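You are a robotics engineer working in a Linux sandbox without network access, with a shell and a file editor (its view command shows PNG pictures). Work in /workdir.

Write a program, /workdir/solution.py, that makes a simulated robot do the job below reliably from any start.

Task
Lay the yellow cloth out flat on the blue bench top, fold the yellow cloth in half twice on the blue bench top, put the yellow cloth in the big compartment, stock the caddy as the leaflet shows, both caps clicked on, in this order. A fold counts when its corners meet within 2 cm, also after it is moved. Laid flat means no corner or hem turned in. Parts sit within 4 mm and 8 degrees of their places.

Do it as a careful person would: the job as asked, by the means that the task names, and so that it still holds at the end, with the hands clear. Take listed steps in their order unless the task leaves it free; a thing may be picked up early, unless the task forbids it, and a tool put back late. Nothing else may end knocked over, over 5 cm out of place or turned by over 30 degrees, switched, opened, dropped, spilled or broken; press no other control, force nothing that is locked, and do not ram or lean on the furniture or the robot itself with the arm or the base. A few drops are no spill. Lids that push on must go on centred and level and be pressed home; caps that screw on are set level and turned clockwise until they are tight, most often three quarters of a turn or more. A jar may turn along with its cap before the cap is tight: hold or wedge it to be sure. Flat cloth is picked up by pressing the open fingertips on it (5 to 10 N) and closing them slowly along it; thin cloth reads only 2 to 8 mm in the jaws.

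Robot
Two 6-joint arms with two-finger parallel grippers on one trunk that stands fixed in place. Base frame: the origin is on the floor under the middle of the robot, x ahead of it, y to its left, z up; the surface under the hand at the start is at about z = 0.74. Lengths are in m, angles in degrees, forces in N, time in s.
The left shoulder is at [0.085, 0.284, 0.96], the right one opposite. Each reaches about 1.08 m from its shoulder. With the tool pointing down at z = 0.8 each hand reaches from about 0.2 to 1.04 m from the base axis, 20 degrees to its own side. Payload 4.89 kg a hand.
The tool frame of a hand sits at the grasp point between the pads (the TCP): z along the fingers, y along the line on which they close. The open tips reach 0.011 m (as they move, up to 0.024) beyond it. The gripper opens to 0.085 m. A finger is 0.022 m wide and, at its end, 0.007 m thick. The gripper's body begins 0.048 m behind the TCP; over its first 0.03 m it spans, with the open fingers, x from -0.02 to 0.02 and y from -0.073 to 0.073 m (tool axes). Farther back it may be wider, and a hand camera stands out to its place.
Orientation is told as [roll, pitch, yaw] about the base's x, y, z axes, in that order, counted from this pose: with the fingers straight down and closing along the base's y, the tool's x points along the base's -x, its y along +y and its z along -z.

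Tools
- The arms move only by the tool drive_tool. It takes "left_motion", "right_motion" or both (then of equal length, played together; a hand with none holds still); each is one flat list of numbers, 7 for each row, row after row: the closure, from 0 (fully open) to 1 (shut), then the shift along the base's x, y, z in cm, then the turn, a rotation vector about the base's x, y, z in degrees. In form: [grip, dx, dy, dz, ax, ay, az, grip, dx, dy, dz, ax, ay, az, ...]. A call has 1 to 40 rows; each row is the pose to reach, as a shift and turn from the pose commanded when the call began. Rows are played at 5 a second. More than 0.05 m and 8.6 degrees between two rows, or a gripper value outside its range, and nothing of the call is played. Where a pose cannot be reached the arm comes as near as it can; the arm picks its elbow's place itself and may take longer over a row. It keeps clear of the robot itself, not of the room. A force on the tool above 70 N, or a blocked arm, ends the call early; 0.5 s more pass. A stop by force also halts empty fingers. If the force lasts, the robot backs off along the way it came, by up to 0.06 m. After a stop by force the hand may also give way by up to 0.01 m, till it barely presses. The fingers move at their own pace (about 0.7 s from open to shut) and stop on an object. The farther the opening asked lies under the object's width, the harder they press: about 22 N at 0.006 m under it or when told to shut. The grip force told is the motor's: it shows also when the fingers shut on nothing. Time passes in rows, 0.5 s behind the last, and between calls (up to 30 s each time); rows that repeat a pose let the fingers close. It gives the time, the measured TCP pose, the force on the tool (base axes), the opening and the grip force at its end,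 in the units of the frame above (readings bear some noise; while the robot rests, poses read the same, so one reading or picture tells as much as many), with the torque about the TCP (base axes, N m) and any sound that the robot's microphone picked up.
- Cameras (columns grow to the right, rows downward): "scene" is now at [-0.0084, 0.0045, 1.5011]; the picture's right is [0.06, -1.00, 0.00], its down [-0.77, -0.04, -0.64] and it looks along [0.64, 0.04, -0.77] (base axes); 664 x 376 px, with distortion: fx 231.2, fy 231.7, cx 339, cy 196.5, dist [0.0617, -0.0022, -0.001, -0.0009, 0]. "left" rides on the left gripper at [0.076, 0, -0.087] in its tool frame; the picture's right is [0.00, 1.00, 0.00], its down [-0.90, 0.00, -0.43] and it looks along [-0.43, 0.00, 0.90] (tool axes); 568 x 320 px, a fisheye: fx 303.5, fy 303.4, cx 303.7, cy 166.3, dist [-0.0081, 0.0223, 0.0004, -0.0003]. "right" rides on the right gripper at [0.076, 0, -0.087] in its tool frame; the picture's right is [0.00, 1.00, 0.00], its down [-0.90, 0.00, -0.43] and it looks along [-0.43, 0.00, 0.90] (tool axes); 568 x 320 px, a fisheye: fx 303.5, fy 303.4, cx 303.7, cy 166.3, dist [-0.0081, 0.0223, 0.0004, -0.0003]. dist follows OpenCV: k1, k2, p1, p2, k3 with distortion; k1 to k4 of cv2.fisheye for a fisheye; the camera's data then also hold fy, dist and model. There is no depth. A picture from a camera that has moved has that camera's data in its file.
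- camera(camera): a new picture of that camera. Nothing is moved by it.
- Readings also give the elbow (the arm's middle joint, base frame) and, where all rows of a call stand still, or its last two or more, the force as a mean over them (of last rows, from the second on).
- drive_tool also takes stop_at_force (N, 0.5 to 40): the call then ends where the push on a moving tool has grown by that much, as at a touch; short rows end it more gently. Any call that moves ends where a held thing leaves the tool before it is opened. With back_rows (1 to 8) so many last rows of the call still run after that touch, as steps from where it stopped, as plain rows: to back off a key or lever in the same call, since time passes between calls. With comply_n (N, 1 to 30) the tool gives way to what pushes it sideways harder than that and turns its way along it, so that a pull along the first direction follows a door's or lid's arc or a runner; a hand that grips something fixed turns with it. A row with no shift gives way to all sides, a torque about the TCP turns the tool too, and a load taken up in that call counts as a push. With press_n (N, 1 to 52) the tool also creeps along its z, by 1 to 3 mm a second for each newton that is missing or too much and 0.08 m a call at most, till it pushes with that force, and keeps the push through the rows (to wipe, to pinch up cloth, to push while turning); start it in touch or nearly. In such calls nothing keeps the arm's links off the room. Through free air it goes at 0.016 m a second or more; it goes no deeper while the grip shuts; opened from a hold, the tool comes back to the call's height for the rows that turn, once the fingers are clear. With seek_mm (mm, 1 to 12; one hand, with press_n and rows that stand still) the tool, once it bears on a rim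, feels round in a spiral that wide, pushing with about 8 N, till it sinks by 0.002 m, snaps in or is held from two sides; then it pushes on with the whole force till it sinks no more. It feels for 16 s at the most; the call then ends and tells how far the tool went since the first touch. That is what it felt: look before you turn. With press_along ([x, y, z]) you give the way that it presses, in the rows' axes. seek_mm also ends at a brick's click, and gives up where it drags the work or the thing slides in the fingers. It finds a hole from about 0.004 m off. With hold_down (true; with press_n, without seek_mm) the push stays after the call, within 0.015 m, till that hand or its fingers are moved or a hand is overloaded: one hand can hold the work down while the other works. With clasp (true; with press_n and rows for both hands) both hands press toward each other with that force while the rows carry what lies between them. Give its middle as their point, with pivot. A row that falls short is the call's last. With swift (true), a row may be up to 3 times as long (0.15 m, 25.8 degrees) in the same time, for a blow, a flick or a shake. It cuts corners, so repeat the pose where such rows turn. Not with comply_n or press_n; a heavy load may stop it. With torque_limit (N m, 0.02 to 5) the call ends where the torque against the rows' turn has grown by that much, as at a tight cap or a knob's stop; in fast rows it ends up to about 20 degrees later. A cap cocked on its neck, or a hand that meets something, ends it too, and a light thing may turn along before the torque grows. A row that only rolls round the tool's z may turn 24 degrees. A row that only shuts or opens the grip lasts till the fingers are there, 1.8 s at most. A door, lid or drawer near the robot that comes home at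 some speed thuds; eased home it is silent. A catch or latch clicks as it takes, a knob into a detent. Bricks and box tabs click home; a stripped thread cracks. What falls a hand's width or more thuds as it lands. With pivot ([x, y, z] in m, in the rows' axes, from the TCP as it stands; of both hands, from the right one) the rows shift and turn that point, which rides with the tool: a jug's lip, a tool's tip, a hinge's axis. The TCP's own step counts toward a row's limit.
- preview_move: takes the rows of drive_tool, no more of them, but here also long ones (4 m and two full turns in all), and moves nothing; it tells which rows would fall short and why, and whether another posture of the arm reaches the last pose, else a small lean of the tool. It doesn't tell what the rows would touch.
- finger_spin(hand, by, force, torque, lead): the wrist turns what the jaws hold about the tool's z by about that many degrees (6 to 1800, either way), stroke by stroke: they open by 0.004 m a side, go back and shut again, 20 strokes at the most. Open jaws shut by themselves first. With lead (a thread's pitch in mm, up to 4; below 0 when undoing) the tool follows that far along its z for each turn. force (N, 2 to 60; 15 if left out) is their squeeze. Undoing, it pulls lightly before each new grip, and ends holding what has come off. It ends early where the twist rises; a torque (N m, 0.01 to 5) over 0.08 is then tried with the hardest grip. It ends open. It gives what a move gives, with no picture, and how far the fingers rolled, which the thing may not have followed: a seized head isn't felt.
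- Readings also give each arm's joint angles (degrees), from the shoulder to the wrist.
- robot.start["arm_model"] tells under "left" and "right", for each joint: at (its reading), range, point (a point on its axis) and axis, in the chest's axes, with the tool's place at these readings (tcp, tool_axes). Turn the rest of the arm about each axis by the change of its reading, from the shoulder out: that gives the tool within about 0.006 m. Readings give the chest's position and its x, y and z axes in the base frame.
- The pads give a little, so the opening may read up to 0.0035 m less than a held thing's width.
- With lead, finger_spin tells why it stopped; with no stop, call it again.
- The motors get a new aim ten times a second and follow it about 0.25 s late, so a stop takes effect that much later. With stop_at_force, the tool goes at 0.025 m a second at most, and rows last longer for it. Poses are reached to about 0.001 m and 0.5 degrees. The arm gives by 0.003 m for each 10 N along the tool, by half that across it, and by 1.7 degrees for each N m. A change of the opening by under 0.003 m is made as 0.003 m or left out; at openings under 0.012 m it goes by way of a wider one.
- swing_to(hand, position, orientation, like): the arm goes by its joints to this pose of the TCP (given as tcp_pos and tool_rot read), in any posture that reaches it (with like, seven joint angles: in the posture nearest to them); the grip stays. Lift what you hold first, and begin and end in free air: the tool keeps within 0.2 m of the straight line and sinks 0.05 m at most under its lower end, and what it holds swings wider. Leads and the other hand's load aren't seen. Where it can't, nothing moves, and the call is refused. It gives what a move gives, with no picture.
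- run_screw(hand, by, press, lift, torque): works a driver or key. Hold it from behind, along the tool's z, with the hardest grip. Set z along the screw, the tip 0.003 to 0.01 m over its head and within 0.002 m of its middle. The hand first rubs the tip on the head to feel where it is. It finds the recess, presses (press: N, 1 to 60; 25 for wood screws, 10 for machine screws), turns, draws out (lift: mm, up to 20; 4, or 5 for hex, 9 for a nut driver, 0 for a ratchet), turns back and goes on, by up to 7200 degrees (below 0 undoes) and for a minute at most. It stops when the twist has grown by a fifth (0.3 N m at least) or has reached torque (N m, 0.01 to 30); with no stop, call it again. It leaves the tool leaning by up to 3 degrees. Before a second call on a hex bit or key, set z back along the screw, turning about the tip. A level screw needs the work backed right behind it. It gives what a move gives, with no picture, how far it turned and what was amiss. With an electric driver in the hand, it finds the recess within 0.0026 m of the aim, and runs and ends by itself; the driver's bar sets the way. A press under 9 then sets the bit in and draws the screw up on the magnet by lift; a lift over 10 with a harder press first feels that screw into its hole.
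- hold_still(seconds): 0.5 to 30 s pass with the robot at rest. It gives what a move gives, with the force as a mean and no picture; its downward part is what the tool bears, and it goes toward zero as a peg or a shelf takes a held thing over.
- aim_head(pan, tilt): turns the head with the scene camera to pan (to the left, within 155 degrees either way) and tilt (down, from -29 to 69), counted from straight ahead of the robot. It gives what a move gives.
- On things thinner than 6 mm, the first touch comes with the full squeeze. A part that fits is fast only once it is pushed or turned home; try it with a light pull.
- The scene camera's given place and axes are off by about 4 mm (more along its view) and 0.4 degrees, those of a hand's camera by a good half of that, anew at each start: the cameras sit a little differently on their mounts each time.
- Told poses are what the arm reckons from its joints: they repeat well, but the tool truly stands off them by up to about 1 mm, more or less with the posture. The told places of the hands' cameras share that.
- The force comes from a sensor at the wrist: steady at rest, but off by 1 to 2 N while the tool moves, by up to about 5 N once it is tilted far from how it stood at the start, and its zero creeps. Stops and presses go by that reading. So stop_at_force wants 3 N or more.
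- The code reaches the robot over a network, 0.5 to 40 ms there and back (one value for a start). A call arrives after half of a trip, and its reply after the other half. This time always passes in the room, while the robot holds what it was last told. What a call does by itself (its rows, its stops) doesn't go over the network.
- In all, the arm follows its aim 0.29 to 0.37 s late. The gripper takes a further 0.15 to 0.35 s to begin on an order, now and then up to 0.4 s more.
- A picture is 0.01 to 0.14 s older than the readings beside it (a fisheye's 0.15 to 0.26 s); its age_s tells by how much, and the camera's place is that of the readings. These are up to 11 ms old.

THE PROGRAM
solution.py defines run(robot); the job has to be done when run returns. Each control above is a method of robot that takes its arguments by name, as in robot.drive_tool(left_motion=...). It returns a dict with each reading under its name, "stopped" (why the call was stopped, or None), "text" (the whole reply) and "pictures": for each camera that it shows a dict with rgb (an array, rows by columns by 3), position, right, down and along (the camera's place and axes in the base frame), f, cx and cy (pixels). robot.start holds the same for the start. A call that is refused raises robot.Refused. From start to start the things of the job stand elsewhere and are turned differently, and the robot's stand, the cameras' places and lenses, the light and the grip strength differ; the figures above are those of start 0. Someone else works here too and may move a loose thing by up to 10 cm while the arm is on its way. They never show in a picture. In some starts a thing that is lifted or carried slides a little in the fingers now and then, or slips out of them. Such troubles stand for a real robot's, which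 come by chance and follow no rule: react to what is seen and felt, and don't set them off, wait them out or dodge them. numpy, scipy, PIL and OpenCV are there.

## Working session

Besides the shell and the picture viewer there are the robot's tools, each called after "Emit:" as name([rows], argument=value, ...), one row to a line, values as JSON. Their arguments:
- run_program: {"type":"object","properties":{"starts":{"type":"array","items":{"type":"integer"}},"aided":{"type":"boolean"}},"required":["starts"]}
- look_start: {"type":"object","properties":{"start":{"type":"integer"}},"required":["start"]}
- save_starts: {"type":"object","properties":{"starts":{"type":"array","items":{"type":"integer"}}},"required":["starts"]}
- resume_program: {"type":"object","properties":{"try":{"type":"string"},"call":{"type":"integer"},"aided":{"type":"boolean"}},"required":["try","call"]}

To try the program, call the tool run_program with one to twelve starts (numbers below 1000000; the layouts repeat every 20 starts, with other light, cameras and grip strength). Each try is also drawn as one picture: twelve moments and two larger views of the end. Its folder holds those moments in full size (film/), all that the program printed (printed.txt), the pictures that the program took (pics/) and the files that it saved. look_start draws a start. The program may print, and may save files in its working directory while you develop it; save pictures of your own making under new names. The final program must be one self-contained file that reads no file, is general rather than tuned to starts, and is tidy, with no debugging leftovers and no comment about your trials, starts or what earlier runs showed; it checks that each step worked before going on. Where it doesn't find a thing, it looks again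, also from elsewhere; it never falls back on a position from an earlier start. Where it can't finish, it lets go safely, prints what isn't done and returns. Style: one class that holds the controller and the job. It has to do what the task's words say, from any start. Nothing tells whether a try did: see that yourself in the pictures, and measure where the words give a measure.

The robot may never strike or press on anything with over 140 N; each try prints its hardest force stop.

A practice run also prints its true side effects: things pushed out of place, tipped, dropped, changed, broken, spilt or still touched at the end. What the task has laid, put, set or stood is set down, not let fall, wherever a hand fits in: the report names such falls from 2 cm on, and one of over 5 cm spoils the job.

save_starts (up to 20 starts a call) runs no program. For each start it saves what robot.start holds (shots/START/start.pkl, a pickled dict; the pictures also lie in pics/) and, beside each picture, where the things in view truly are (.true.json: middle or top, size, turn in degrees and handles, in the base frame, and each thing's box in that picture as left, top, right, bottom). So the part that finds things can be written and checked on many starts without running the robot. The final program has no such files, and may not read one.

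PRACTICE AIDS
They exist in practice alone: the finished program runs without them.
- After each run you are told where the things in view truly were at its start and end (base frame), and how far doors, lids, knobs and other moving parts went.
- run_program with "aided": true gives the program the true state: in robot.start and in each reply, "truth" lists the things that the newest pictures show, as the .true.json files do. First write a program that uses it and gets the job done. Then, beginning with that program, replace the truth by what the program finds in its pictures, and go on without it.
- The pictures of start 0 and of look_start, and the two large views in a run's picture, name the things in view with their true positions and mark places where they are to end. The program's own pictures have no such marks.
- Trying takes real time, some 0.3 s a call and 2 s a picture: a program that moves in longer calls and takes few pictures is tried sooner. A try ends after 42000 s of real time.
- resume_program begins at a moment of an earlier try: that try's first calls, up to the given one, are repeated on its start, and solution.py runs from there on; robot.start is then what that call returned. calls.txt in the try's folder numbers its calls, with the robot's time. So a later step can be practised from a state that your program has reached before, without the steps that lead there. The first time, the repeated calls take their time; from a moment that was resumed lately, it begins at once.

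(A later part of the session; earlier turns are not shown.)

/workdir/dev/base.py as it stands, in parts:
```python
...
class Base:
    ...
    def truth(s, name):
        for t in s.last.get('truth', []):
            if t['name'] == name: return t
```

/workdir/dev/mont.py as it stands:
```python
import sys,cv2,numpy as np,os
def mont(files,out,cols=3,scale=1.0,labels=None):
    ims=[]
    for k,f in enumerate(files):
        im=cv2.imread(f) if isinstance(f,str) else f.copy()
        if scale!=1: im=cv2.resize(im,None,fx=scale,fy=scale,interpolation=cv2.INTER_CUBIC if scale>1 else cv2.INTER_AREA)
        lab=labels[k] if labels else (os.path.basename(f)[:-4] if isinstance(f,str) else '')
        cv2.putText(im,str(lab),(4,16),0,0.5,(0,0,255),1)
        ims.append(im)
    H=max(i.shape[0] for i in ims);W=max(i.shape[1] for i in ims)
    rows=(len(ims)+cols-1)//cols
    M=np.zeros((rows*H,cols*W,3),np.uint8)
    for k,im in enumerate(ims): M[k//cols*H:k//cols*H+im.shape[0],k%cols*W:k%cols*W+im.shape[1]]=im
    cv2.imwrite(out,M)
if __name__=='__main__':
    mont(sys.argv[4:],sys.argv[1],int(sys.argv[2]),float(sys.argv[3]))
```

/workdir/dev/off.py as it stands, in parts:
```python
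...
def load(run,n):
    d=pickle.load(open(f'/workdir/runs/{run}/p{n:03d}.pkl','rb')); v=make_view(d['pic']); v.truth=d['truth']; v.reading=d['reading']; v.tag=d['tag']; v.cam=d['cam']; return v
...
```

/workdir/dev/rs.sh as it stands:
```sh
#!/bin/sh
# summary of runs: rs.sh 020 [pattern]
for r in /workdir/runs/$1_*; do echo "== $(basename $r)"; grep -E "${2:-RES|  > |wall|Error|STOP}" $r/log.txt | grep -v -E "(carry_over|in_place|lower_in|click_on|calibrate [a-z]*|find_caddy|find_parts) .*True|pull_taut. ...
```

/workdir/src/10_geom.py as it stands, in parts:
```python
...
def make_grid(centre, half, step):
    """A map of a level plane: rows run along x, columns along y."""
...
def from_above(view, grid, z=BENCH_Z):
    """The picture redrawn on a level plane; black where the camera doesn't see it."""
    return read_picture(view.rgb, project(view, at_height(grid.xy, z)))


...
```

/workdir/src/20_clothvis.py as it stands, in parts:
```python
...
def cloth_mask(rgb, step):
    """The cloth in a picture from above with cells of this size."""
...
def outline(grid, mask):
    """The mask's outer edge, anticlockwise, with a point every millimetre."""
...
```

Emit:
run_program(starts=[0,1,2,3,5,7,9,13,15,17], aided=true)

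```text
start 0: the program ran to its end; ended at 674 s after 294 calls; force stops 0; side effects: none; picture: runs/020_start0/film.png
truly, at the start (base frame, m): yellow cloth middle [0.639, -0.17, 0.762], its own corners [[0.54, -0.207, 0.741], [0.647, -0.199, 0.741], [0.723, -0.066, 0.741], [0.604, -0.197, 0.79]], 19% lying open; blue bench top top [0.78, 0.32, 0.74], turned -90.0 degrees; big compartment top [0.646, 0.291, 0.748], turned -91.0 degrees; cleaning caddy middle [0.645, 0.232, 0.756], turned -91.0 degrees; spray bottle middle [0.468, 0.353, 0.794], turned -90.0 degrees; dust puffer middle [0.468, 0.292, 0.8], turned -90.0 degrees; gel pot middle [0.468, 0.104, 0.766], turned -90.0 degrees; key brush middle [0.41, 0.153, 0.781], turned -115.0 degrees; swab tube middle [0.481, 0.238, 0.783], turned 47.0 degrees; spray cap middle [0.447, 0.406, 0.756], turned -69.0 degrees; swab tube cap middle [0.468, 0.157, 0.752], turned -90.0 degrees; caddy leaflet middle [0.9, 0.328, 0.873], turned -95.0 degrees; stock tray middle [0.468, 0.25, 0.746], turned -90.0 degrees
truly, at the end (base frame, m): yellow cloth middle [0.566, -0.176, 0.742], its own corners [[0.706, -0.322, 0.741], [0.417, -0.317, 0.741], [0.422, -0.024, 0.741], [0.71, -0.045, 0.741]], 99% lying open; blue bench top top [0.78, 0.32, 0.74], turned -90.0 degrees; big compartment top [0.646, 0.291, 0.748], turned -91.0 degrees; cleaning caddy middle [0.645, 0.232, 0.756], turned -91.0 degrees; spray bottle middle [0.468, 0.353, 0.794], turned -90.0 degrees; dust puffer middle [0.468, 0.292, 0.8], turned -90.0 degrees; gel pot middle [0.468, 0.104, 0.766], turned -90.0 degrees; key brush middle [0.41, 0.153, 0.781], turned -115.0 degrees; swab tube middle [0.481, 0.238, 0.783], turned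 47.0 degrees; spray cap middle [0.447, 0.406, 0.756], turned -69.0 degrees; swab tube cap middle [0.468, 0.157, 0.752], turned -90.0 degrees; stock tray middle [0.468, 0.25, 0.746], turned -90.0 degrees

start 1: the program ran to its end; ended at 719 s after 295 calls; force stops 0; side effects: none; picture: runs/020_start1/film.png
truly, at the start (base frame, m): yellow cloth middle [0.573, -0.243, 0.757], its own corners [[0.462, -0.228, 0.746], [0.578, -0.243, 0.741], [0.663, -0.16, 0.741], [0.511, -0.279, 0.757]], 21% lying open; blue bench top top [0.68, 0.17, 0.74], turned -90.0 degrees; big compartment top [0.558, 0.165, 0.748], turned -93.0 degrees; cleaning caddy middle [0.555, 0.106, 0.756], turned -93.0 degrees; spray bottle middle [0.383, 0.207, 0.794], turned -90.0 degrees; dust puffer middle [0.383, 0.146, 0.8], turned -90.0 degrees; gel pot middle [0.384, -0.042, 0.766], turned -90.0 degrees; key brush middle [0.397, 0.297, 0.781], turned -106.0 degrees; swab tube middle [0.31, 0.146, 0.779], turned -87.0 degrees; spray cap middle [0.31, 0.221, 0.752], turned -40.0 degrees; swab tube cap middle [0.396, 0.033, 0.752], turned 115.0 degrees; caddy leaflet middle [0.837, 0.198, 0.873], turned -73.0 degrees; stock tray middle [0.384, 0.103, 0.746], turned -90.0 degrees
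truly, at the end (base frame, m): yellow cloth middle [0.589, -0.203, 0.747], its own corners [[0.782, -0.185, 0.741], [0.601, -0.287, 0.742], [0.402, -0.233, 0.773], [0.634, -0.139, 0.749]], 42% lying open; blue bench top top [0.68, 0.17, 0.74], turned -90.0 degrees; big compartment top [0.558, 0.165, 0.748], turned -93.0 degrees; cleaning caddy middle [0.555, 0.106, 0.756], turned -93.0 degrees; spray bottle middle [0.383, 0.207, 0.794], turned -90.0 degrees; dust puffer middle [0.383, 0.146, 0.8], turned -90.0 degrees; gel pot middle [0.384, -0.042, 0.766], turned -90.0 degrees; key brush middle [0.397, 0.297, 0.781], turned -106.0 degrees; swab tube middle [0.31, 0.146, 0.779], turned -87.0 degrees; spray cap middle [0.31, 0.221, 0.752], turned -40.0 degrees; swab tube cap middle [0.396, 0.033, 0.752], turned 115.0 degrees; stock tray middle [0.384, 0.103, 0.746], turned -90.0 degrees

start 2: the program ran to its end; ended at 361 s after 166 calls; force stops 0; side effects: none; picture: runs/020_start2/film.png
truly, at the start (base frame, m): yellow cloth middle [0.731, -0.175, 0.762], its own corners [[0.637, -0.234, 0.741], [0.739, -0.191, 0.741], [0.779, -0.057, 0.742], [0.727, -0.229, 0.741]], 20% lying open; blue bench top top [0.83, 0.27, 0.74], turned -90.0 degrees; big compartment top [0.703, 0.259, 0.748], turned -90.0 degrees; cleaning caddy middle [0.703, 0.2, 0.756], turned -90.0 degrees; spray bottle middle [0.518, 0.303, 0.794], turned -90.0 degrees; dust puffer middle [0.518, 0.242, 0.8], turned -90.0 degrees; gel pot middle [0.518, 0.054, 0.766], turned -90.0 degrees; key brush middle [0.569, 0.424, 0.752], turned 151.0 degrees; swab tube middle [0.459, 0.2, 0.779], turned -178.0 degrees; spray cap middle [0.494, 0.394, 0.752], turned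 -82.0 degrees; swab tube cap middle [0.496, 0.16, 0.752], turned -179.0 degrees; stock tray middle [0.518, 0.2, 0.746], turned -90.0 degrees; caddy leaflet middle [0.926, 0.273, 0.873], turned -90.0 degrees
truly, at the end (base frame, m): yellow cloth middle [0.716, 0.25, 0.752], its own corners [[0.644, 0.181, 0.766], [0.67, 0.175, 0.751], [0.645, 0.178, 0.749], [0.646, 0.181, 0.755]], 26% lying open; blue bench top top [0.83, 0.27, 0.74], turned -90.0 degrees; big compartment top [0.703, 0.259, 0.748], turned -90.0 degrees; cleaning caddy middle [0.703, 0.2, 0.756], turned -90.0 degrees; spray bottle middle [0.518, 0.303, 0.794], turned -90.0 degrees; dust puffer middle [0.518, 0.242, 0.8], turned -90.0 degrees; gel pot middle [0.518, 0.054, 0.766], turned -90.0 degrees; key brush middle [0.569, 0.424, 0.752], turned 151.0 degrees; swab tube middle [0.459, 0.2, 0.779], turned -178.0 degrees; spray cap middle [0.494, 0.394, 0.752], turned -82.0 degrees; swab tube cap middle [0.496, 0.16, 0.752], turned -179.0 degrees; caddy leaflet middle [0.926, 0.273, 0.873], turned -90.0 degrees; stock tray middle [0.518, 0.2, 0.746], turned -90.0 degrees

start 3: the program ran to its end; ended at 748 s after 336 calls; force stops 0; side effects: none; picture: runs/020_start3/film.png
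truly, at the start (base frame, m): yellow cloth middle [0.514, -0.145, 0.759], its own corners [[0.399, -0.161, 0.741], [0.497, -0.142, 0.741], [0.591, -0.063, 0.741], [0.504, -0.207, 0.764]], 20% lying open; blue bench top top [0.68, 0.27, 0.74], turned -90.0 degrees; big compartment top [0.546, 0.278, 0.748], turned -92.0 degrees; cleaning caddy middle [0.544, 0.219, 0.756], turned -92.0 degrees; spray bottle middle [0.341, 0.397, 0.79], turned -166.0 degrees; dust puffer middle [0.35, 0.241, 0.8], turned -92.0 degrees; gel pot middle [0.344, 0.053, 0.766], turned -92.0 degrees; key brush middle [0.348, 0.189, 0.785], turned -92.0 degrees; swab tube middle [0.347, 0.147, 0.783], turned -92.0 degrees; spray cap middle [0.354, 0.349, 0.756], turned -92.0 degrees; swab tube cap middle [0.346, 0.106, 0.752], turned -92.0 degrees; caddy leaflet middle [0.777, 0.234, 0.873], turned -86.0 degrees
truly, at the end (base frame, m): yellow cloth middle [0.541, 0.291, 0.759], its own corners [[0.469, 0.212, 0.75], [0.49, 0.23, 0.76], [0.491, 0.265, 0.752], [0.481, 0.273, 0.75]], 26% lying open; blue bench top top [0.68, 0.27, 0.74], turned -90.0 degrees; big compartment top [0.546, 0.278, 0.748], turned -92.0 degrees; cleaning caddy middle [0.544, 0.219, 0.756], turned -92.0 degrees; spray bottle middle [0.341, 0.397, 0.79], turned -166.0 degrees; dust puffer middle [0.35, 0.241, 0.8], turned -92.0 degrees; gel pot middle [0.344, 0.053, 0.766], turned -92.0 degrees; key brush middle [0.348, 0.189, 0.785], turned -92.0 degrees; swab tube middle [0.347, 0.147, 0.783], turned -92.0 degrees; spray cap middle [0.354, 0.349, 0.756], turned -92.0 degrees; swab tube cap middle [0.346, 0.106, 0.752], turned -92.0 degrees; caddy leaflet middle [0.777, 0.234, 0.873], turned -86.0 degrees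; stock tray middle [0.349, 0.199, 0.746], turned -92.0 degrees; orange staff t-shirt middle [0.677, 0.897, 0.788], its own corners (two of the hem, then the upper outer ends) [[0.686, 0.803, 0.748], [0.658, 0.907, 0.746], [0.807, 0.817, 0.756], [0.618, 0.828, 0.745]], the middle of its top edge [0.71, 1.008, 0.748], 12% lying open; wash basket middle [0.7, 0.905, 0.775], turned -90.0 degrees

start 5: the program ran to its end; ended at 709 s after 294 calls; force stops 0; side effects: none; picture: runs/020_start5/film.png
truly, at the start (base frame, m): yellow cloth middle [0.621, -0.146, 0.76], its own corners [[0.523, -0.205, 0.741], [0.627, -0.16, 0.741], [0.678, -0.029, 0.741], [0.611, -0.205, 0.743]], 24% lying open; blue bench top top [0.83, 0.32, 0.74], turned -90.0 degrees; big compartment top [0.712, 0.312, 0.748], turned -94.0 degrees; cleaning caddy middle [0.708, 0.254, 0.756], turned -94.0 degrees; spray bottle middle [0.532, 0.358, 0.794], turned -90.0 degrees; dust puffer middle [0.532, 0.297, 0.8], turned -90.0 degrees; gel pot middle [0.534, 0.109, 0.766], turned -90.0 degrees; key brush middle [0.498, 0.45, 0.781], turned -171.0 degrees; swab tube middle [0.541, 0.164, 0.783], turned 41.0 degrees; spray cap middle [0.531, 0.405, 0.756], turned -90.0 degrees; swab tube cap middle [0.458, 0.2, 0.748], turned 14.0 degrees; stock tray middle [0.533, 0.255, 0.746], turned -90.0 degrees; caddy leaflet middle [0.969, 0.332, 0.873], turned -90.0 degrees
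truly, at the end (base frame, m): yellow cloth middle [0.652, -0.172, 0.747], its own corners [[0.816, -0.292, 0.756], [0.584, -0.206, 0.775], [0.489, -0.087, 0.749], [0.735, -0.058, 0.774]], 66% lying open; blue bench top top [0.83, 0.32, 0.74], turned -90.0 degrees; cleaning caddy middle [0.708, 0.254, 0.756], turned -94.0 degrees; spray bottle middle [0.532, 0.358, 0.794], turned -90.0 degrees; dust puffer middle [0.532, 0.297, 0.8], turned -90.0 degrees; gel pot middle [0.534, 0.109, 0.766], turned -90.0 degrees; key brush middle [0.498, 0.45, 0.781], turned -171.0 degrees; swab tube middle [0.541, 0.164, 0.783], turned 41.0 degrees; spray cap middle [0.531, 0.405, 0.756], turned -90.0 degrees; swab tube cap middle [0.458, 0.2, 0.748], turned 14.0 degrees; stock tray middle [0.533, 0.255, 0.746], turned -90.0 degrees

start 7: the program ran to its end; ended at 187 s after 133 calls; force stops 0; side effects: none; picture: runs/020_start7/film.png
truly, at the start (base frame, m): yellow cloth middle [0.619, -0.31, 0.76], its own corners [[0.517, -0.328, 0.741], [0.61, -0.303, 0.741], [0.72, -0.212, 0.741], [0.568, -0.352, 0.767]], 19% lying open; blue bench top top [0.78, 0.17, 0.74], turned -90.0 degrees; big compartment top [0.639, 0.164, 0.748], turned -86.0 degrees; cleaning caddy middle [0.644, 0.105, 0.756], turned -86.0 degrees; spray bottle middle [0.404, 0.121, 0.79], turned -128.0 degrees; dust puffer middle [0.468, 0.142, 0.8], turned -90.0 degrees; gel pot middle [0.468, -0.046, 0.766], turned -90.0 degrees; key brush middle [0.474, 0.072, 0.785], turned 29.0 degrees; swab tube middle [0.455, 0.195, 0.783], turned -55.0 degrees; spray cap middle [0.425, 0.293, 0.752], turned 72.0 degrees; swab tube cap middle [0.468, 0.007, 0.752], turned -90.0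 degrees; stock tray middle [0.468, 0.1, 0.746], turned -90.0 degrees; caddy leaflet middle [0.906, 0.078, 0.873], turned -85.0 degrees
truly, at the end (base frame, m): yellow cloth middle [0.769, -0.36, 0.748], its own corners [[0.852, -0.4, 0.743], [0.904, -0.372, 0.75], [0.863, -0.377, 0.745], [0.655, -0.384, 0.765]], 40% lying open; blue bench top top [0.78, 0.17, 0.74], turned -90.0 degrees; big compartment top [0.639, 0.164, 0.748], turned -86.0 degrees; cleaning caddy middle [0.644, 0.105, 0.756], turned -86.0 degrees; spray bottle middle [0.404, 0.121, 0.79], turned -128.0 degrees; dust puffer middle [0.468, 0.142, 0.8], turned -90.0 degrees; gel pot middle [0.468, -0.046, 0.766], turned -90.0 degrees; key brush middle [0.474, 0.072, 0.785], turned 29.0 degrees; swab tube middle [0.455, 0.195, 0.783], turned -55.0 degrees; spray cap middle [0.425, 0.293, 0.752], turned 72.0 degrees; swab tube cap middle [0.468, 0.007, 0.752], turned -90.0 degrees; caddy leaflet middle [0.906, 0.078, 0.873], turned -85.0 degrees; hard drive middle [1.305, -0.191, 1.039], turned -91.0 degrees; hard drive middle [1.305, -0.191, 1.013], turned -90.0 degrees

start 9: the program ran to its end; ended at 709 s after 296 calls; force stops 0; side effects: none; picture: runs/020_start9/film.png
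truly, at the start (base frame, m): yellow cloth middle [0.649, -0.271, 0.76], its own corners [[0.552, -0.319, 0.741], [0.653, -0.288, 0.741], [0.723, -0.155, 0.742], [0.653, -0.343, 0.741]], 26% lying open; blue bench top top [0.78, 0.17, 0.74], turned -90.0 degrees; big compartment top [0.657, 0.171, 0.748], turned -86.0 degrees; cleaning caddy middle [0.661, 0.112, 0.756], turned -86.0 degrees; spray bottle middle [0.468, 0.203, 0.794], turned -90.0 degrees; dust puffer middle [0.468, 0.142, 0.8], turned -90.0 degrees; gel pot middle [0.484, 0.011, 0.766], turned 110.0 degrees; key brush middle [0.484, -0.053, 0.785], turned -100.0 degrees; swab tube middle [0.402, 0.056, 0.779], turned -36.0 degrees; spray cap middle [0.468, 0.25, 0.756], turned -90.0 degrees; swab tube cap middle [0.41, 0.173, 0.748], turned 110.0 degrees; stock tray middle [0.468, 0.1, 0.746], turned -90.0 degrees; caddy leaflet middle [0.928, 0.123, 0.873], turned -93.0 degrees
truly, at the end (base frame, m): yellow cloth middle [0.548, -0.314, 0.746], its own corners [[0.492, -0.469, 0.749], [0.494, -0.234, 0.743], [0.629, -0.266, 0.743], [0.667, -0.395, 0.741]], 62% lying open; blue bench top top [0.78, 0.17, 0.74], turned -90.0 degrees; big compartment top [0.657, 0.171, 0.748], turned -86.0 degrees; cleaning caddy middle [0.661, 0.112, 0.756], turned -86.0 degrees; spray bottle middle [0.468, 0.203, 0.794], turned -90.0 degrees; dust puffer middle [0.468, 0.142, 0.8], turned -90.0 degrees; gel pot middle [0.484, 0.011, 0.766], turned 110.0 degrees; key brush middle [0.484, -0.053, 0.785], turned -100.0 degrees; swab tube middle [0.402, 0.056, 0.779], turned -36.0 degrees; spray cap middle [0.468, 0.25, 0.756], turned -90.0 degrees; swab tube cap middle [0.41, 0.173, 0.748], turned 110.0 degrees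; stock tray middle [0.468, 0.1, 0.746], turned -90.0 degrees

start 13: the program ran to its end; ended at 720 s after 287 calls; force stops 0; side effects: none; picture: runs/020_start13/film.png
truly, at the start (base frame, m): yellow cloth middle [0.664, -0.112, 0.761], its own corners [[0.556, -0.128, 0.741], [0.665, -0.117, 0.741], [0.717, -0.023, 0.758], [0.618, -0.138, 0.777]], 21% lying open; blue bench top top [0.78, 0.32, 0.74], turned -90.0 degrees; big compartment top [0.649, 0.317, 0.748], turned -93.0 degrees; cleaning caddy middle [0.646, 0.258, 0.756], turned -93.0 degrees; spray bottle middle [0.471, 0.367, 0.794], turned -89.0 degrees; dust puffer middle [0.472, 0.306, 0.8], turned -89.0 degrees; gel pot middle [0.474, 0.118, 0.766], turned -89.0 degrees; key brush middle [0.472, 0.254, 0.785], turned -89.0 degrees; swab tube middle [0.473, 0.212, 0.783], turned -89.0 degrees; spray cap middle [0.41, 0.409, 0.752], turned -27.0 degrees; swab tube cap middle [0.524, 0.057, 0.748], turned -37.0 degrees; caddy leaflet middle [0.895, 0.347, 0.873], turned -85.0 degrees; stock tray middle [0.472, 0.264, 0.746], turned -89.0 degrees
truly, at the end (base frame, m): yellow cloth middle [0.565, -0.216, 0.744], its own corners [[0.718, -0.347, 0.741], [0.506, -0.325, 0.742], [0.481, -0.075, 0.766], [0.66, -0.08, 0.767]], 76% lying open; blue bench top top [0.78, 0.32, 0.74], turned -90.0 degrees; big compartment top [0.649, 0.317, 0.748], turned -93.0 degrees; cleaning caddy middle [0.646, 0.258, 0.756], turned -93.0 degrees; spray bottle middle [0.471, 0.367, 0.794], turned -89.0 degrees; dust puffer middle [0.472, 0.306, 0.8], turned -89.0 degrees; gel pot middle [0.474, 0.118, 0.766], turned -89.0 degrees; key brush middle [0.472, 0.254, 0.785], turned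 -89.0 degrees; swab tube middle [0.473, 0.212, 0.783], turned -89.0 degrees; spray cap middle [0.41, 0.409, 0.752], turned -27.0 degrees; swab tube cap middle [0.524, 0.057, 0.748], turned -37.0 degrees; stock tray middle [0.472, 0.264, 0.746], turned -89.0 degrees

start 15: the program ran to its end; ended at 529 s after 250 calls; force stops 0; side effects: none; picture: runs/020_start15/film.png
truly, at the start (base frame, m): yellow cloth middle [0.636, -0.206, 0.761], its own corners [[0.523, -0.263, 0.741], [0.638, -0.221, 0.741], [0.702, -0.101, 0.741], [0.661, -0.268, 0.742]], 25% lying open; blue bench top top [0.83, 0.22, 0.74], turned -90.0 degrees; big compartment top [0.698, 0.199, 0.748], turned -81.0 degrees; cleaning caddy middle [0.707, 0.141, 0.756], turned -81.0 degrees; spray bottle middle [0.518, 0.253, 0.794], turned -90.0 degrees; dust puffer middle [0.518, 0.192, 0.8], turned -90.0 degrees; gel pot middle [0.518, 0.004, 0.766], turned -90.0 degrees; key brush middle [0.518, 0.14, 0.785], turned -90.0 degrees; swab tube middle [0.518, 0.098, 0.783], turned -90.0 degrees; spray cap middle [0.46, 0.263, 0.752], turned 27.0 degrees; swab tube cap middle [0.518, 0.057, 0.752], turned -90.0 degrees; stock tray middle [0.518, 0.15, 0.746], turned -90.0 degrees; caddy leaflet middle [0.988, 0.175, 0.873], turned -96.0 degrees
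truly, at the end (base frame, m): yellow cloth middle [0.707, 0.188, 0.754], its own corners [[0.663, 0.107, 0.753], [0.656, 0.109, 0.753], [0.657, 0.099, 0.76], [0.656, 0.106, 0.762]], 26% lying open; blue bench top top [0.83, 0.22, 0.74], turned -90.0 degrees; big compartment top [0.698, 0.199, 0.748], turned -81.0 degrees; cleaning caddy middle [0.707, 0.141, 0.756], turned -81.0 degrees; spray bottle middle [0.518, 0.253, 0.794], turned -90.0 degrees; dust puffer middle [0.518, 0.192, 0.8], turned -90.0 degrees; gel pot middle [0.518, 0.004, 0.766], turned -90.0 degrees; key brush middle [0.518, 0.14, 0.785], turned -90.0 degrees; swab tube middle [0.518, 0.098, 0.783], turned -90.0 degrees; spray cap middle [0.46, 0.263, 0.752], turned 27.0 degrees; swab tube cap middle [0.518, 0.057, 0.752], turned -90.0 degrees; caddy leaflet middle [0.988, 0.175, 0.873], turned -96.0 degrees; stock tray middle [0.518, 0.15, 0.746], turned -90.0 degrees

start 17: the program ran to its end; ended at 696 s after 291 calls; force stops 0; side effects: none; picture: runs/020_start17/film.png
truly, at the start (base frame, m): yellow cloth middle [0.445, -0.169, 0.76], its own corners [[0.341, -0.201, 0.741], [0.446, -0.187, 0.741], [0.534, -0.067, 0.741], [0.445, -0.237, 0.741]], 24% lying open; blue bench top top [0.68, 0.27, 0.74], turned -90.0 degrees; big compartment top [0.568, 0.163, 0.748], turned 88.0 degrees; cleaning caddy middle [0.57, 0.222, 0.756], turned 88.0 degrees; spray bottle middle [0.304, 0.215, 0.79], turned -81.0 degrees; dust puffer middle [0.366, 0.289, 0.8], turned -107.0 degrees; gel pot middle [0.368, 0.054, 0.766], turned -90.0 degrees; key brush middle [0.336, 0.392, 0.781], turned -57.0 degrees; swab tube middle [0.368, 0.148, 0.783], turned -90.0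 degrees; spray cap middle [0.368, 0.35, 0.756], turned -90.0 degrees; swab tube cap middle [0.427, 0.15, 0.748], turned 130.0 degrees; caddy leaflet middle [0.8, 0.25, 0.873], turned -89.0 degrees; stock tray middle [0.368, 0.2, 0.746], turned -90.0 degrees
truly, at the end (base frame, m): yellow cloth middle [0.514, -0.236, 0.75], its own corners [[0.661, -0.239, 0.746], [0.529, -0.265, 0.751], [0.374, -0.256, 0.749], [0.563, -0.182, 0.741]], 37% lying open; blue bench top top [0.68, 0.27, 0.74], turned -90.0 degrees; big compartment top [0.568, 0.163, 0.748], turned 88.0 degrees; cleaning caddy middle [0.57, 0.222, 0.756], turned 88.0 degrees; spray bottle middle [0.304, 0.215, 0.79], turned -81.0 degrees; dust puffer middle [0.366, 0.289, 0.8], turned -107.0 degrees; gel pot middle [0.368, 0.054, 0.766], turned -90.0 degrees; key brush middle [0.336, 0.392, 0.781], turned -57.0 degrees; swab tube middle [0.368, 0.148, 0.783], turned -90.0 degrees; spray cap middle [0.368, 0.35, 0.756], turned -90.0 degrees; swab tube cap middle [0.427, 0.15, 0.748], turned 130.0 degrees; stock tray middle [0.368, 0.2, 0.746], turned -90.0 degrees; caddy leaflet middle [0.8, 0.25, 0.873], turned -89.0 degrees
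```

```bash
cd /workdir; dev/rs.sh 020 "RES|wall|Error|STOP|zone" 110; python3 dev/sv.py 020 9
```

```text
== 020_start0
choose_zone -> [0.599 -0.174]
RES flat False [289 412 277 293 400 289] open 0.99
wall 3660
== 020_start1
choose_zone -> [0.535 -0.322]
#295 t718.9 pinch<lay_flat L[0.4323 -0.1880 0.9138][0 0 6] F[0.3 -0.4 0.1] g60.0/0 R[0.6165 -0.2703 0.9219][1 
RES flat False [208 384 155 209 152 251] open 0.42
wall 4088
== 020_start13
choose_zone -> [0.607 -0.222]
#229 t570.9 pinch<lay_flat L[0.4998 -0.1173 0.7866][-0 0 -96] F[-0.7 0.0 -0.1] g2.8/39 R[0.7276 -0.1107 0.7882
RES flat False [213 362 274 252 290 179] open 0.76
wall 4322
== 020_start15
choose_zone -> [0.643 -0.274]
#56 t117.3 swing_cloth<spread_out L[0.8002 -0.1628 1.1155][25 -23 -86] F[0.4 0.6 -1.6] g2.4/25 R[0.8401 -0.369
#88 t194.7 pinch<lay_flat L[0.5248 -0.1743 0.7873][0 0 -43] F[-0.6 0.2 -0.7] g3.5/25 R[0.7295 -0.1636 0.7870][
RES flat True [292 420 298 294 410 290] open 0.99
RES True [5 300 297 297 294 3] open 0.50
RES True [9 18 18 13 11 5] open 0.26
RES True [7 12 11 12 9 7] open 0.26
wall 2823
== 020_start17
choose_zone -> [0.495 -0.226]
#155 t348.1 pinch<lay_flat L[0.6322 -0.1064 0.7875][0 10 42] F[1.3 0.1 -0.6] g3.0/24 R[0.6304 -0.3189 0.7888][
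RES flat False [135 288 113 155 90 203] open 0.37
wall 3871
== 020_start2
choose_zone -> [0.639 -0.222]
RES flat True [294 416 293 295 414 292] open 0.98
RES True [294 297 12 8 293 296] open 0.51
RES True [35 28 14 27 29 16] open 0.26
RES True [31 17 11 25 25 7] open 0.26
wall 1912
== 020_start3
choose_zone -> [0.507 -0.226]
RES flat True [292 417 291 284 390 275] open 0.98
RES True [292 299 11 7 285 292] open 0.51
RES True [27 58 55 54 54 5] open 0.29
RES True [29 57 62 36 45 13] open 0.26
wall 3935
== 020_start5
choose_zone -> [0.643 -0.170]
#135 t318.1 pinch<lay_flat L[0.5341 -0.0451 0.7868][-0 0 -55] F[0.3 -0.7 -0.5] g3.5/7 R[0.5121 -0.2782 0.7881]
#282 t679.0 pinch<lay_flat L[0.6560 -0.0299 0.7879][-0 0 -108] F[-0.3 0.1 -0.6] g2.4/25 R[0.4984 -0.0452 0.786
RES flat False [248 386 248 154 211 249] open 0.66
wall 4231
== 020_start7
choose_zone -> [0.771 -0.374]
RES flat False [59 26 199 42 250 209] open 0.40
wall 765
== 020_start9
choose_zone -> [0.587 -0.330]
#78 t167.8 pinch<lay_flat L[0.6835 -0.2052 0.7873][0 -0 53] F[-0.6 0.0 0.5] g0.0/0 STOP stopped in row 3 (left
RES flat False [235 245 190 139 236 134] open 0.62
wall 4157
```

View /workdir/tmp/a.png

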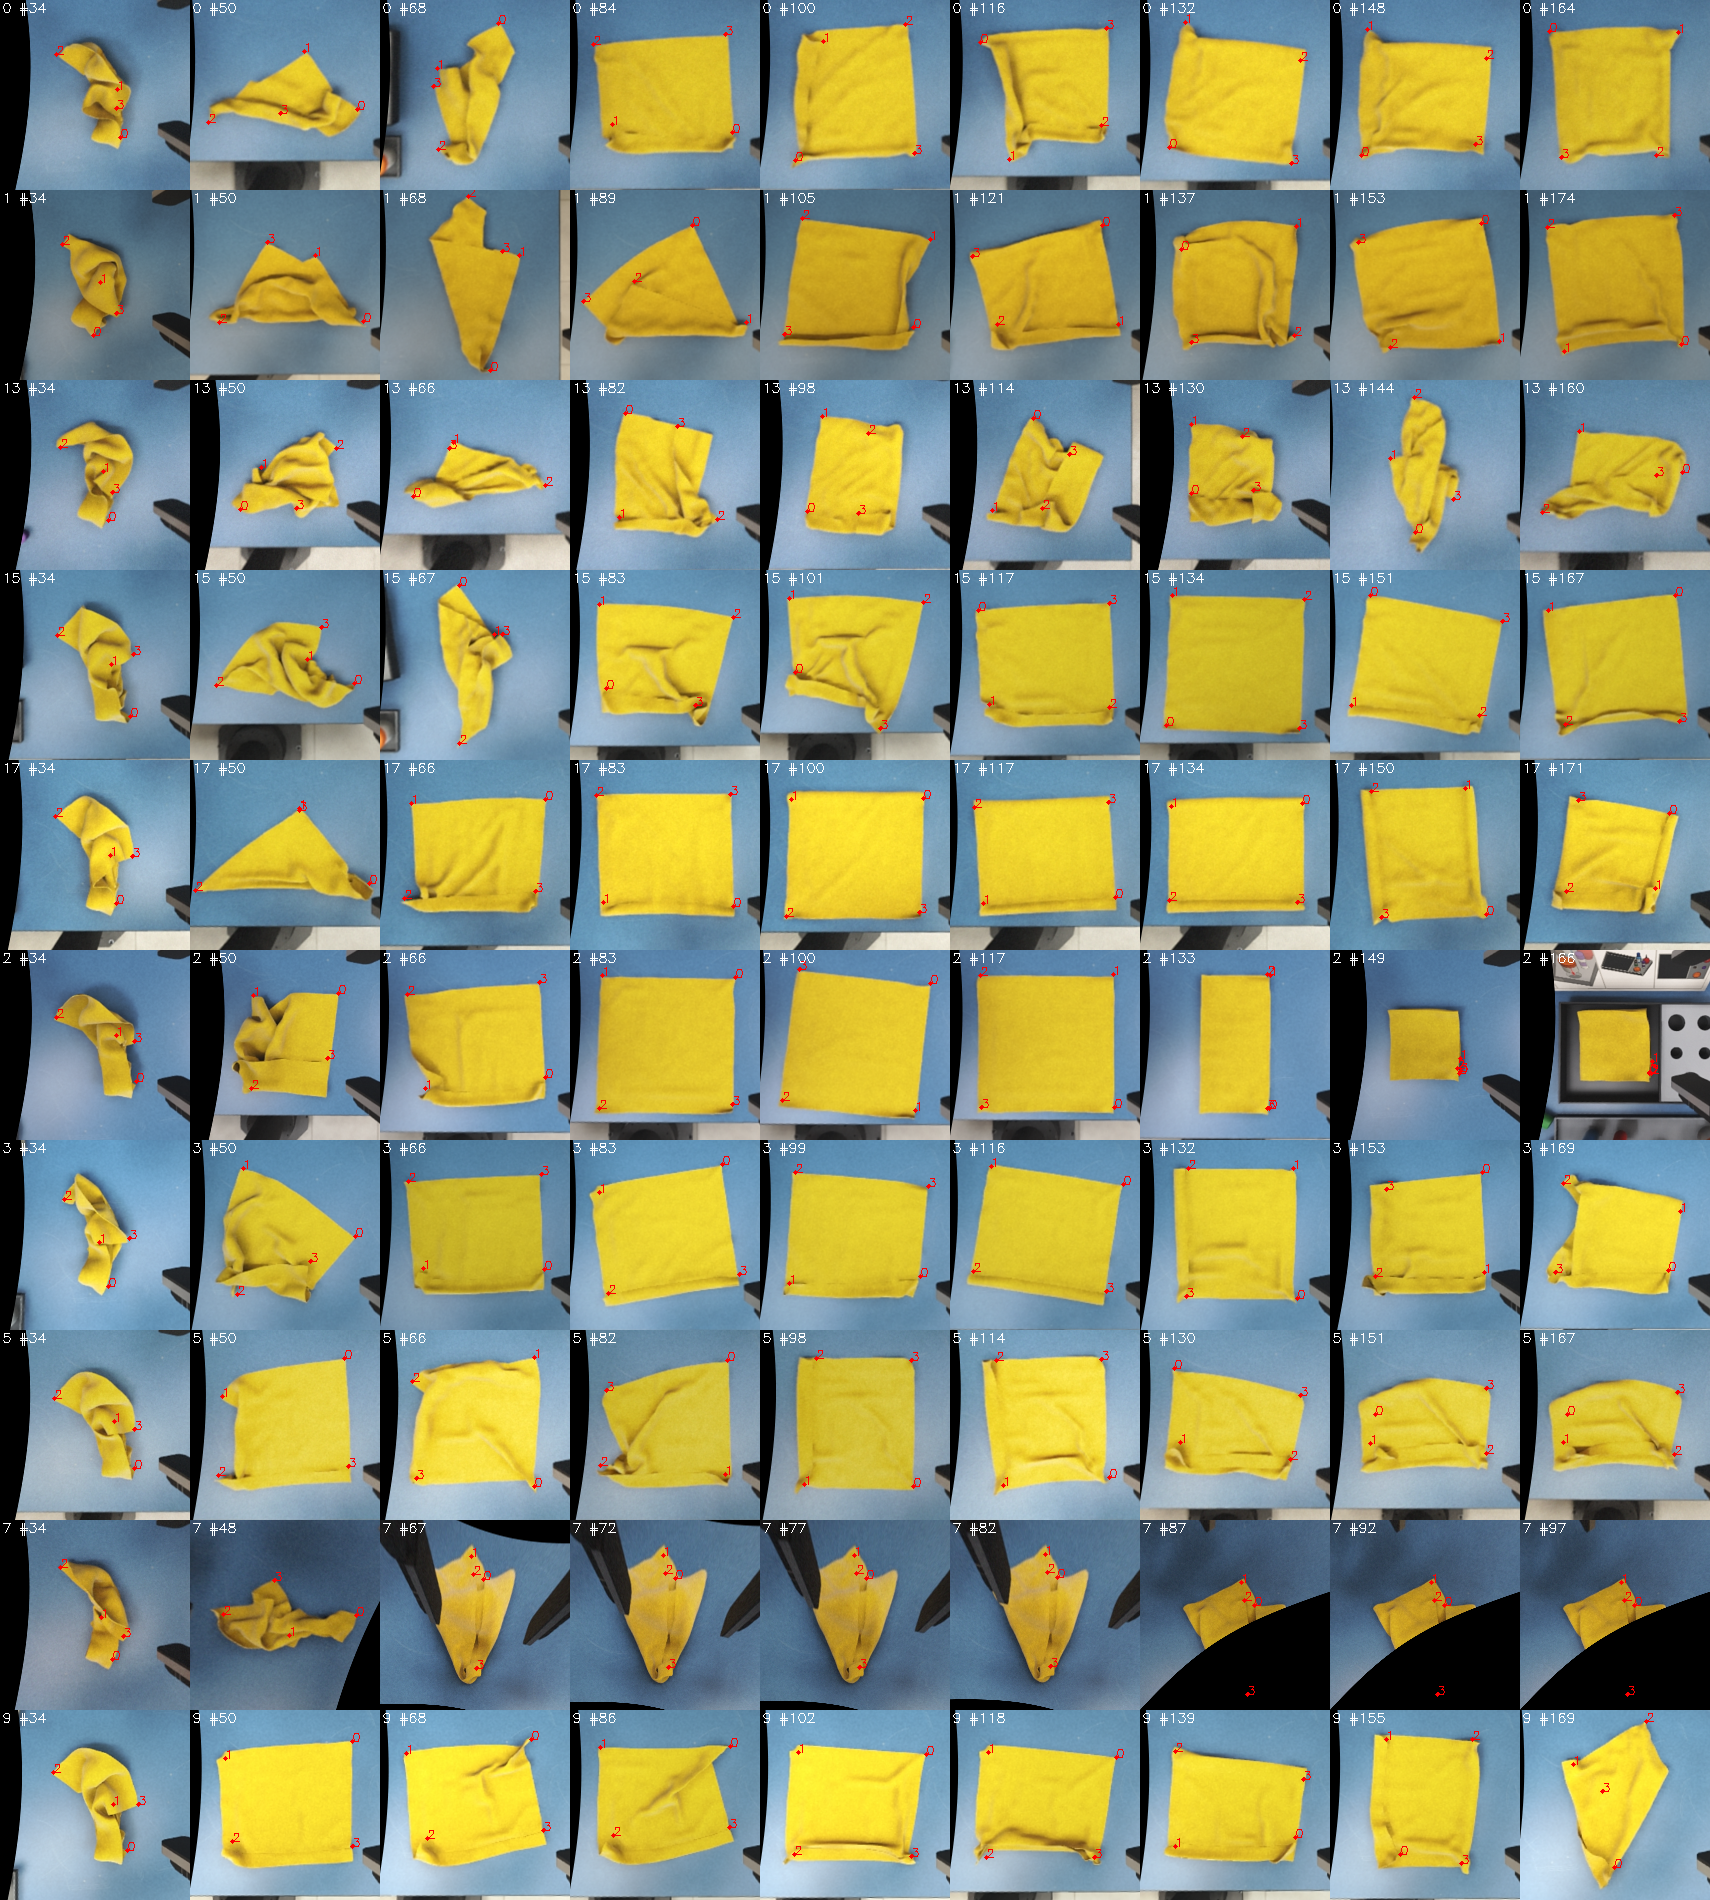

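```bash
cd /workdir; grep -E "  > " runs/020_start17/log.txt | sed 's/  > //; s/survey_cloth ->/S/; s/choose_pair ->/P/' | sed -n 6,30p | cut -c1-120; cat > tmp/a.py <<'E'
exec(open('/workdir/dev/off.py').read())
for run,ns in (('020_start17',(83,100,117,134)),('020_start2',(83,100,117)),('020_start3',(83,99,116)),('020_start15',(117,134,151))):
    for n in ns:
        v=load(run,n); C=np.array(v.truth['yellow cloth']['own_corners']); o=np.argsort(C[:,0]); 
        g=make_grid(C.mean(0),0.25,0.001); e=outline(g,cloth_mask(from_above(v,g),0.001))
        print(run,n,[f'in {1000*(C[k,0]-e[np.abs(e[:,1]-C[k,1]-0.015*np.sign(C[:,1].mean()-C[k,1]))<0.005][:,0].min()):.0f} z{1000*(C[k,2]-.74):.0f}' for k in o[:2]],'top',round(1000*(v.truth['yellow cloth']['top_z']-.74)))
E
python3 tmp/a.py; ls runs/011_*/ | head -30 | tr '\n' ' '
```

```text
choose_zone -> [0.495 -0.226]
P c2+28(-89) c0+21(15)
pinch -> True 3.0 9.6
pull_taut -> 0.319
lay_down -> True 3.0 10.7
S 0.42 | [230 388 227 293 5 290] open 0.43
P c2+33(-66) c3+19(-4)
pinch -> True 3.0 1.9
pull_taut -> 0.243
lay_down -> True 3.0 1.9
S 0.78 [255 299 232 257] wavy 4.7 blunt 12.3 u 7.39 | [297 381 206 211 337 288] open 0.77
P c1+22(-88) c0+21(-88) whole
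pinch -> True 2.2 2.2
lay_down -> True 2.2 2.2
S 0.90 [293 265 294 263] wavy 2.0 blunt 2.8 u 3.41 | [288 391 248 238 368 295] open 0.89
P c2+23(-90) c3+21(-90) whole
pinch -> True 2.2 2.2
lay_down -> True 2.2 2.2
S 0.95 [277 295 279 298] wavy 3.0 blunt 7.1 u 2.30 | [291 400 254 259 379 295] open 0.93
P c1+9(-89) c0+12(-89) whole
pinch -> True 10.0 2.2
lay_down -> True 10.0 3.0
S 0.86 [298 249 296 249] wavy 1.3 blunt 1.3 u 5.43 | [291 369 210 213 354 296] open 0.85
P c2+13(-88) c3+12(-88) whole
pinch -> True 3.0 3.0
020_start17 83 ['in 19 z3', 'in 27 z6'] top 14
020_start17 100 ['in 3 z9', 'in 11 z17'] top 17
020_start17 117 ['in 26 z10', 'in 28 z2'] top 12
020_start17 134 ['in 16 z3', 'in 26 z9'] top 12
020_start2 83 ['in 10 z10', 'in 16 z16'] top 16
020_start2 100 ['in 14 z19', 'in 14 z9'] top 19
020_start2 117 ['in 10 z7', 'in 9 z7'] top 9
020_start3 83 ['in 24 z18', 'in 24 z3'] top 18
020_start3 99 ['in 24 z15', 'in 44 z10'] top 16
020_start3 116 ['in 29 z3', 'in 30 z7'] top 12
020_start15 117 ['in 37 z25', 'in 39 z16'] top 28
020_start15 134 ['in 6 z16', 'in 7 z11'] top 16
020_start15 151 ['in 37 z14', 'in 21 z10'] top 19
calls.txt film film.png log.txt p001.pkl p002.pkl p007.pkl p009.pkl p013.pkl p014.pkl p019.pkl p021.pkl p025.pkl p026.pkl p031.pkl p033.pkl p037.pkl p038.pkl p043.pkl p045.pkl p049.pkl pics printed.txt solution.py 
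```

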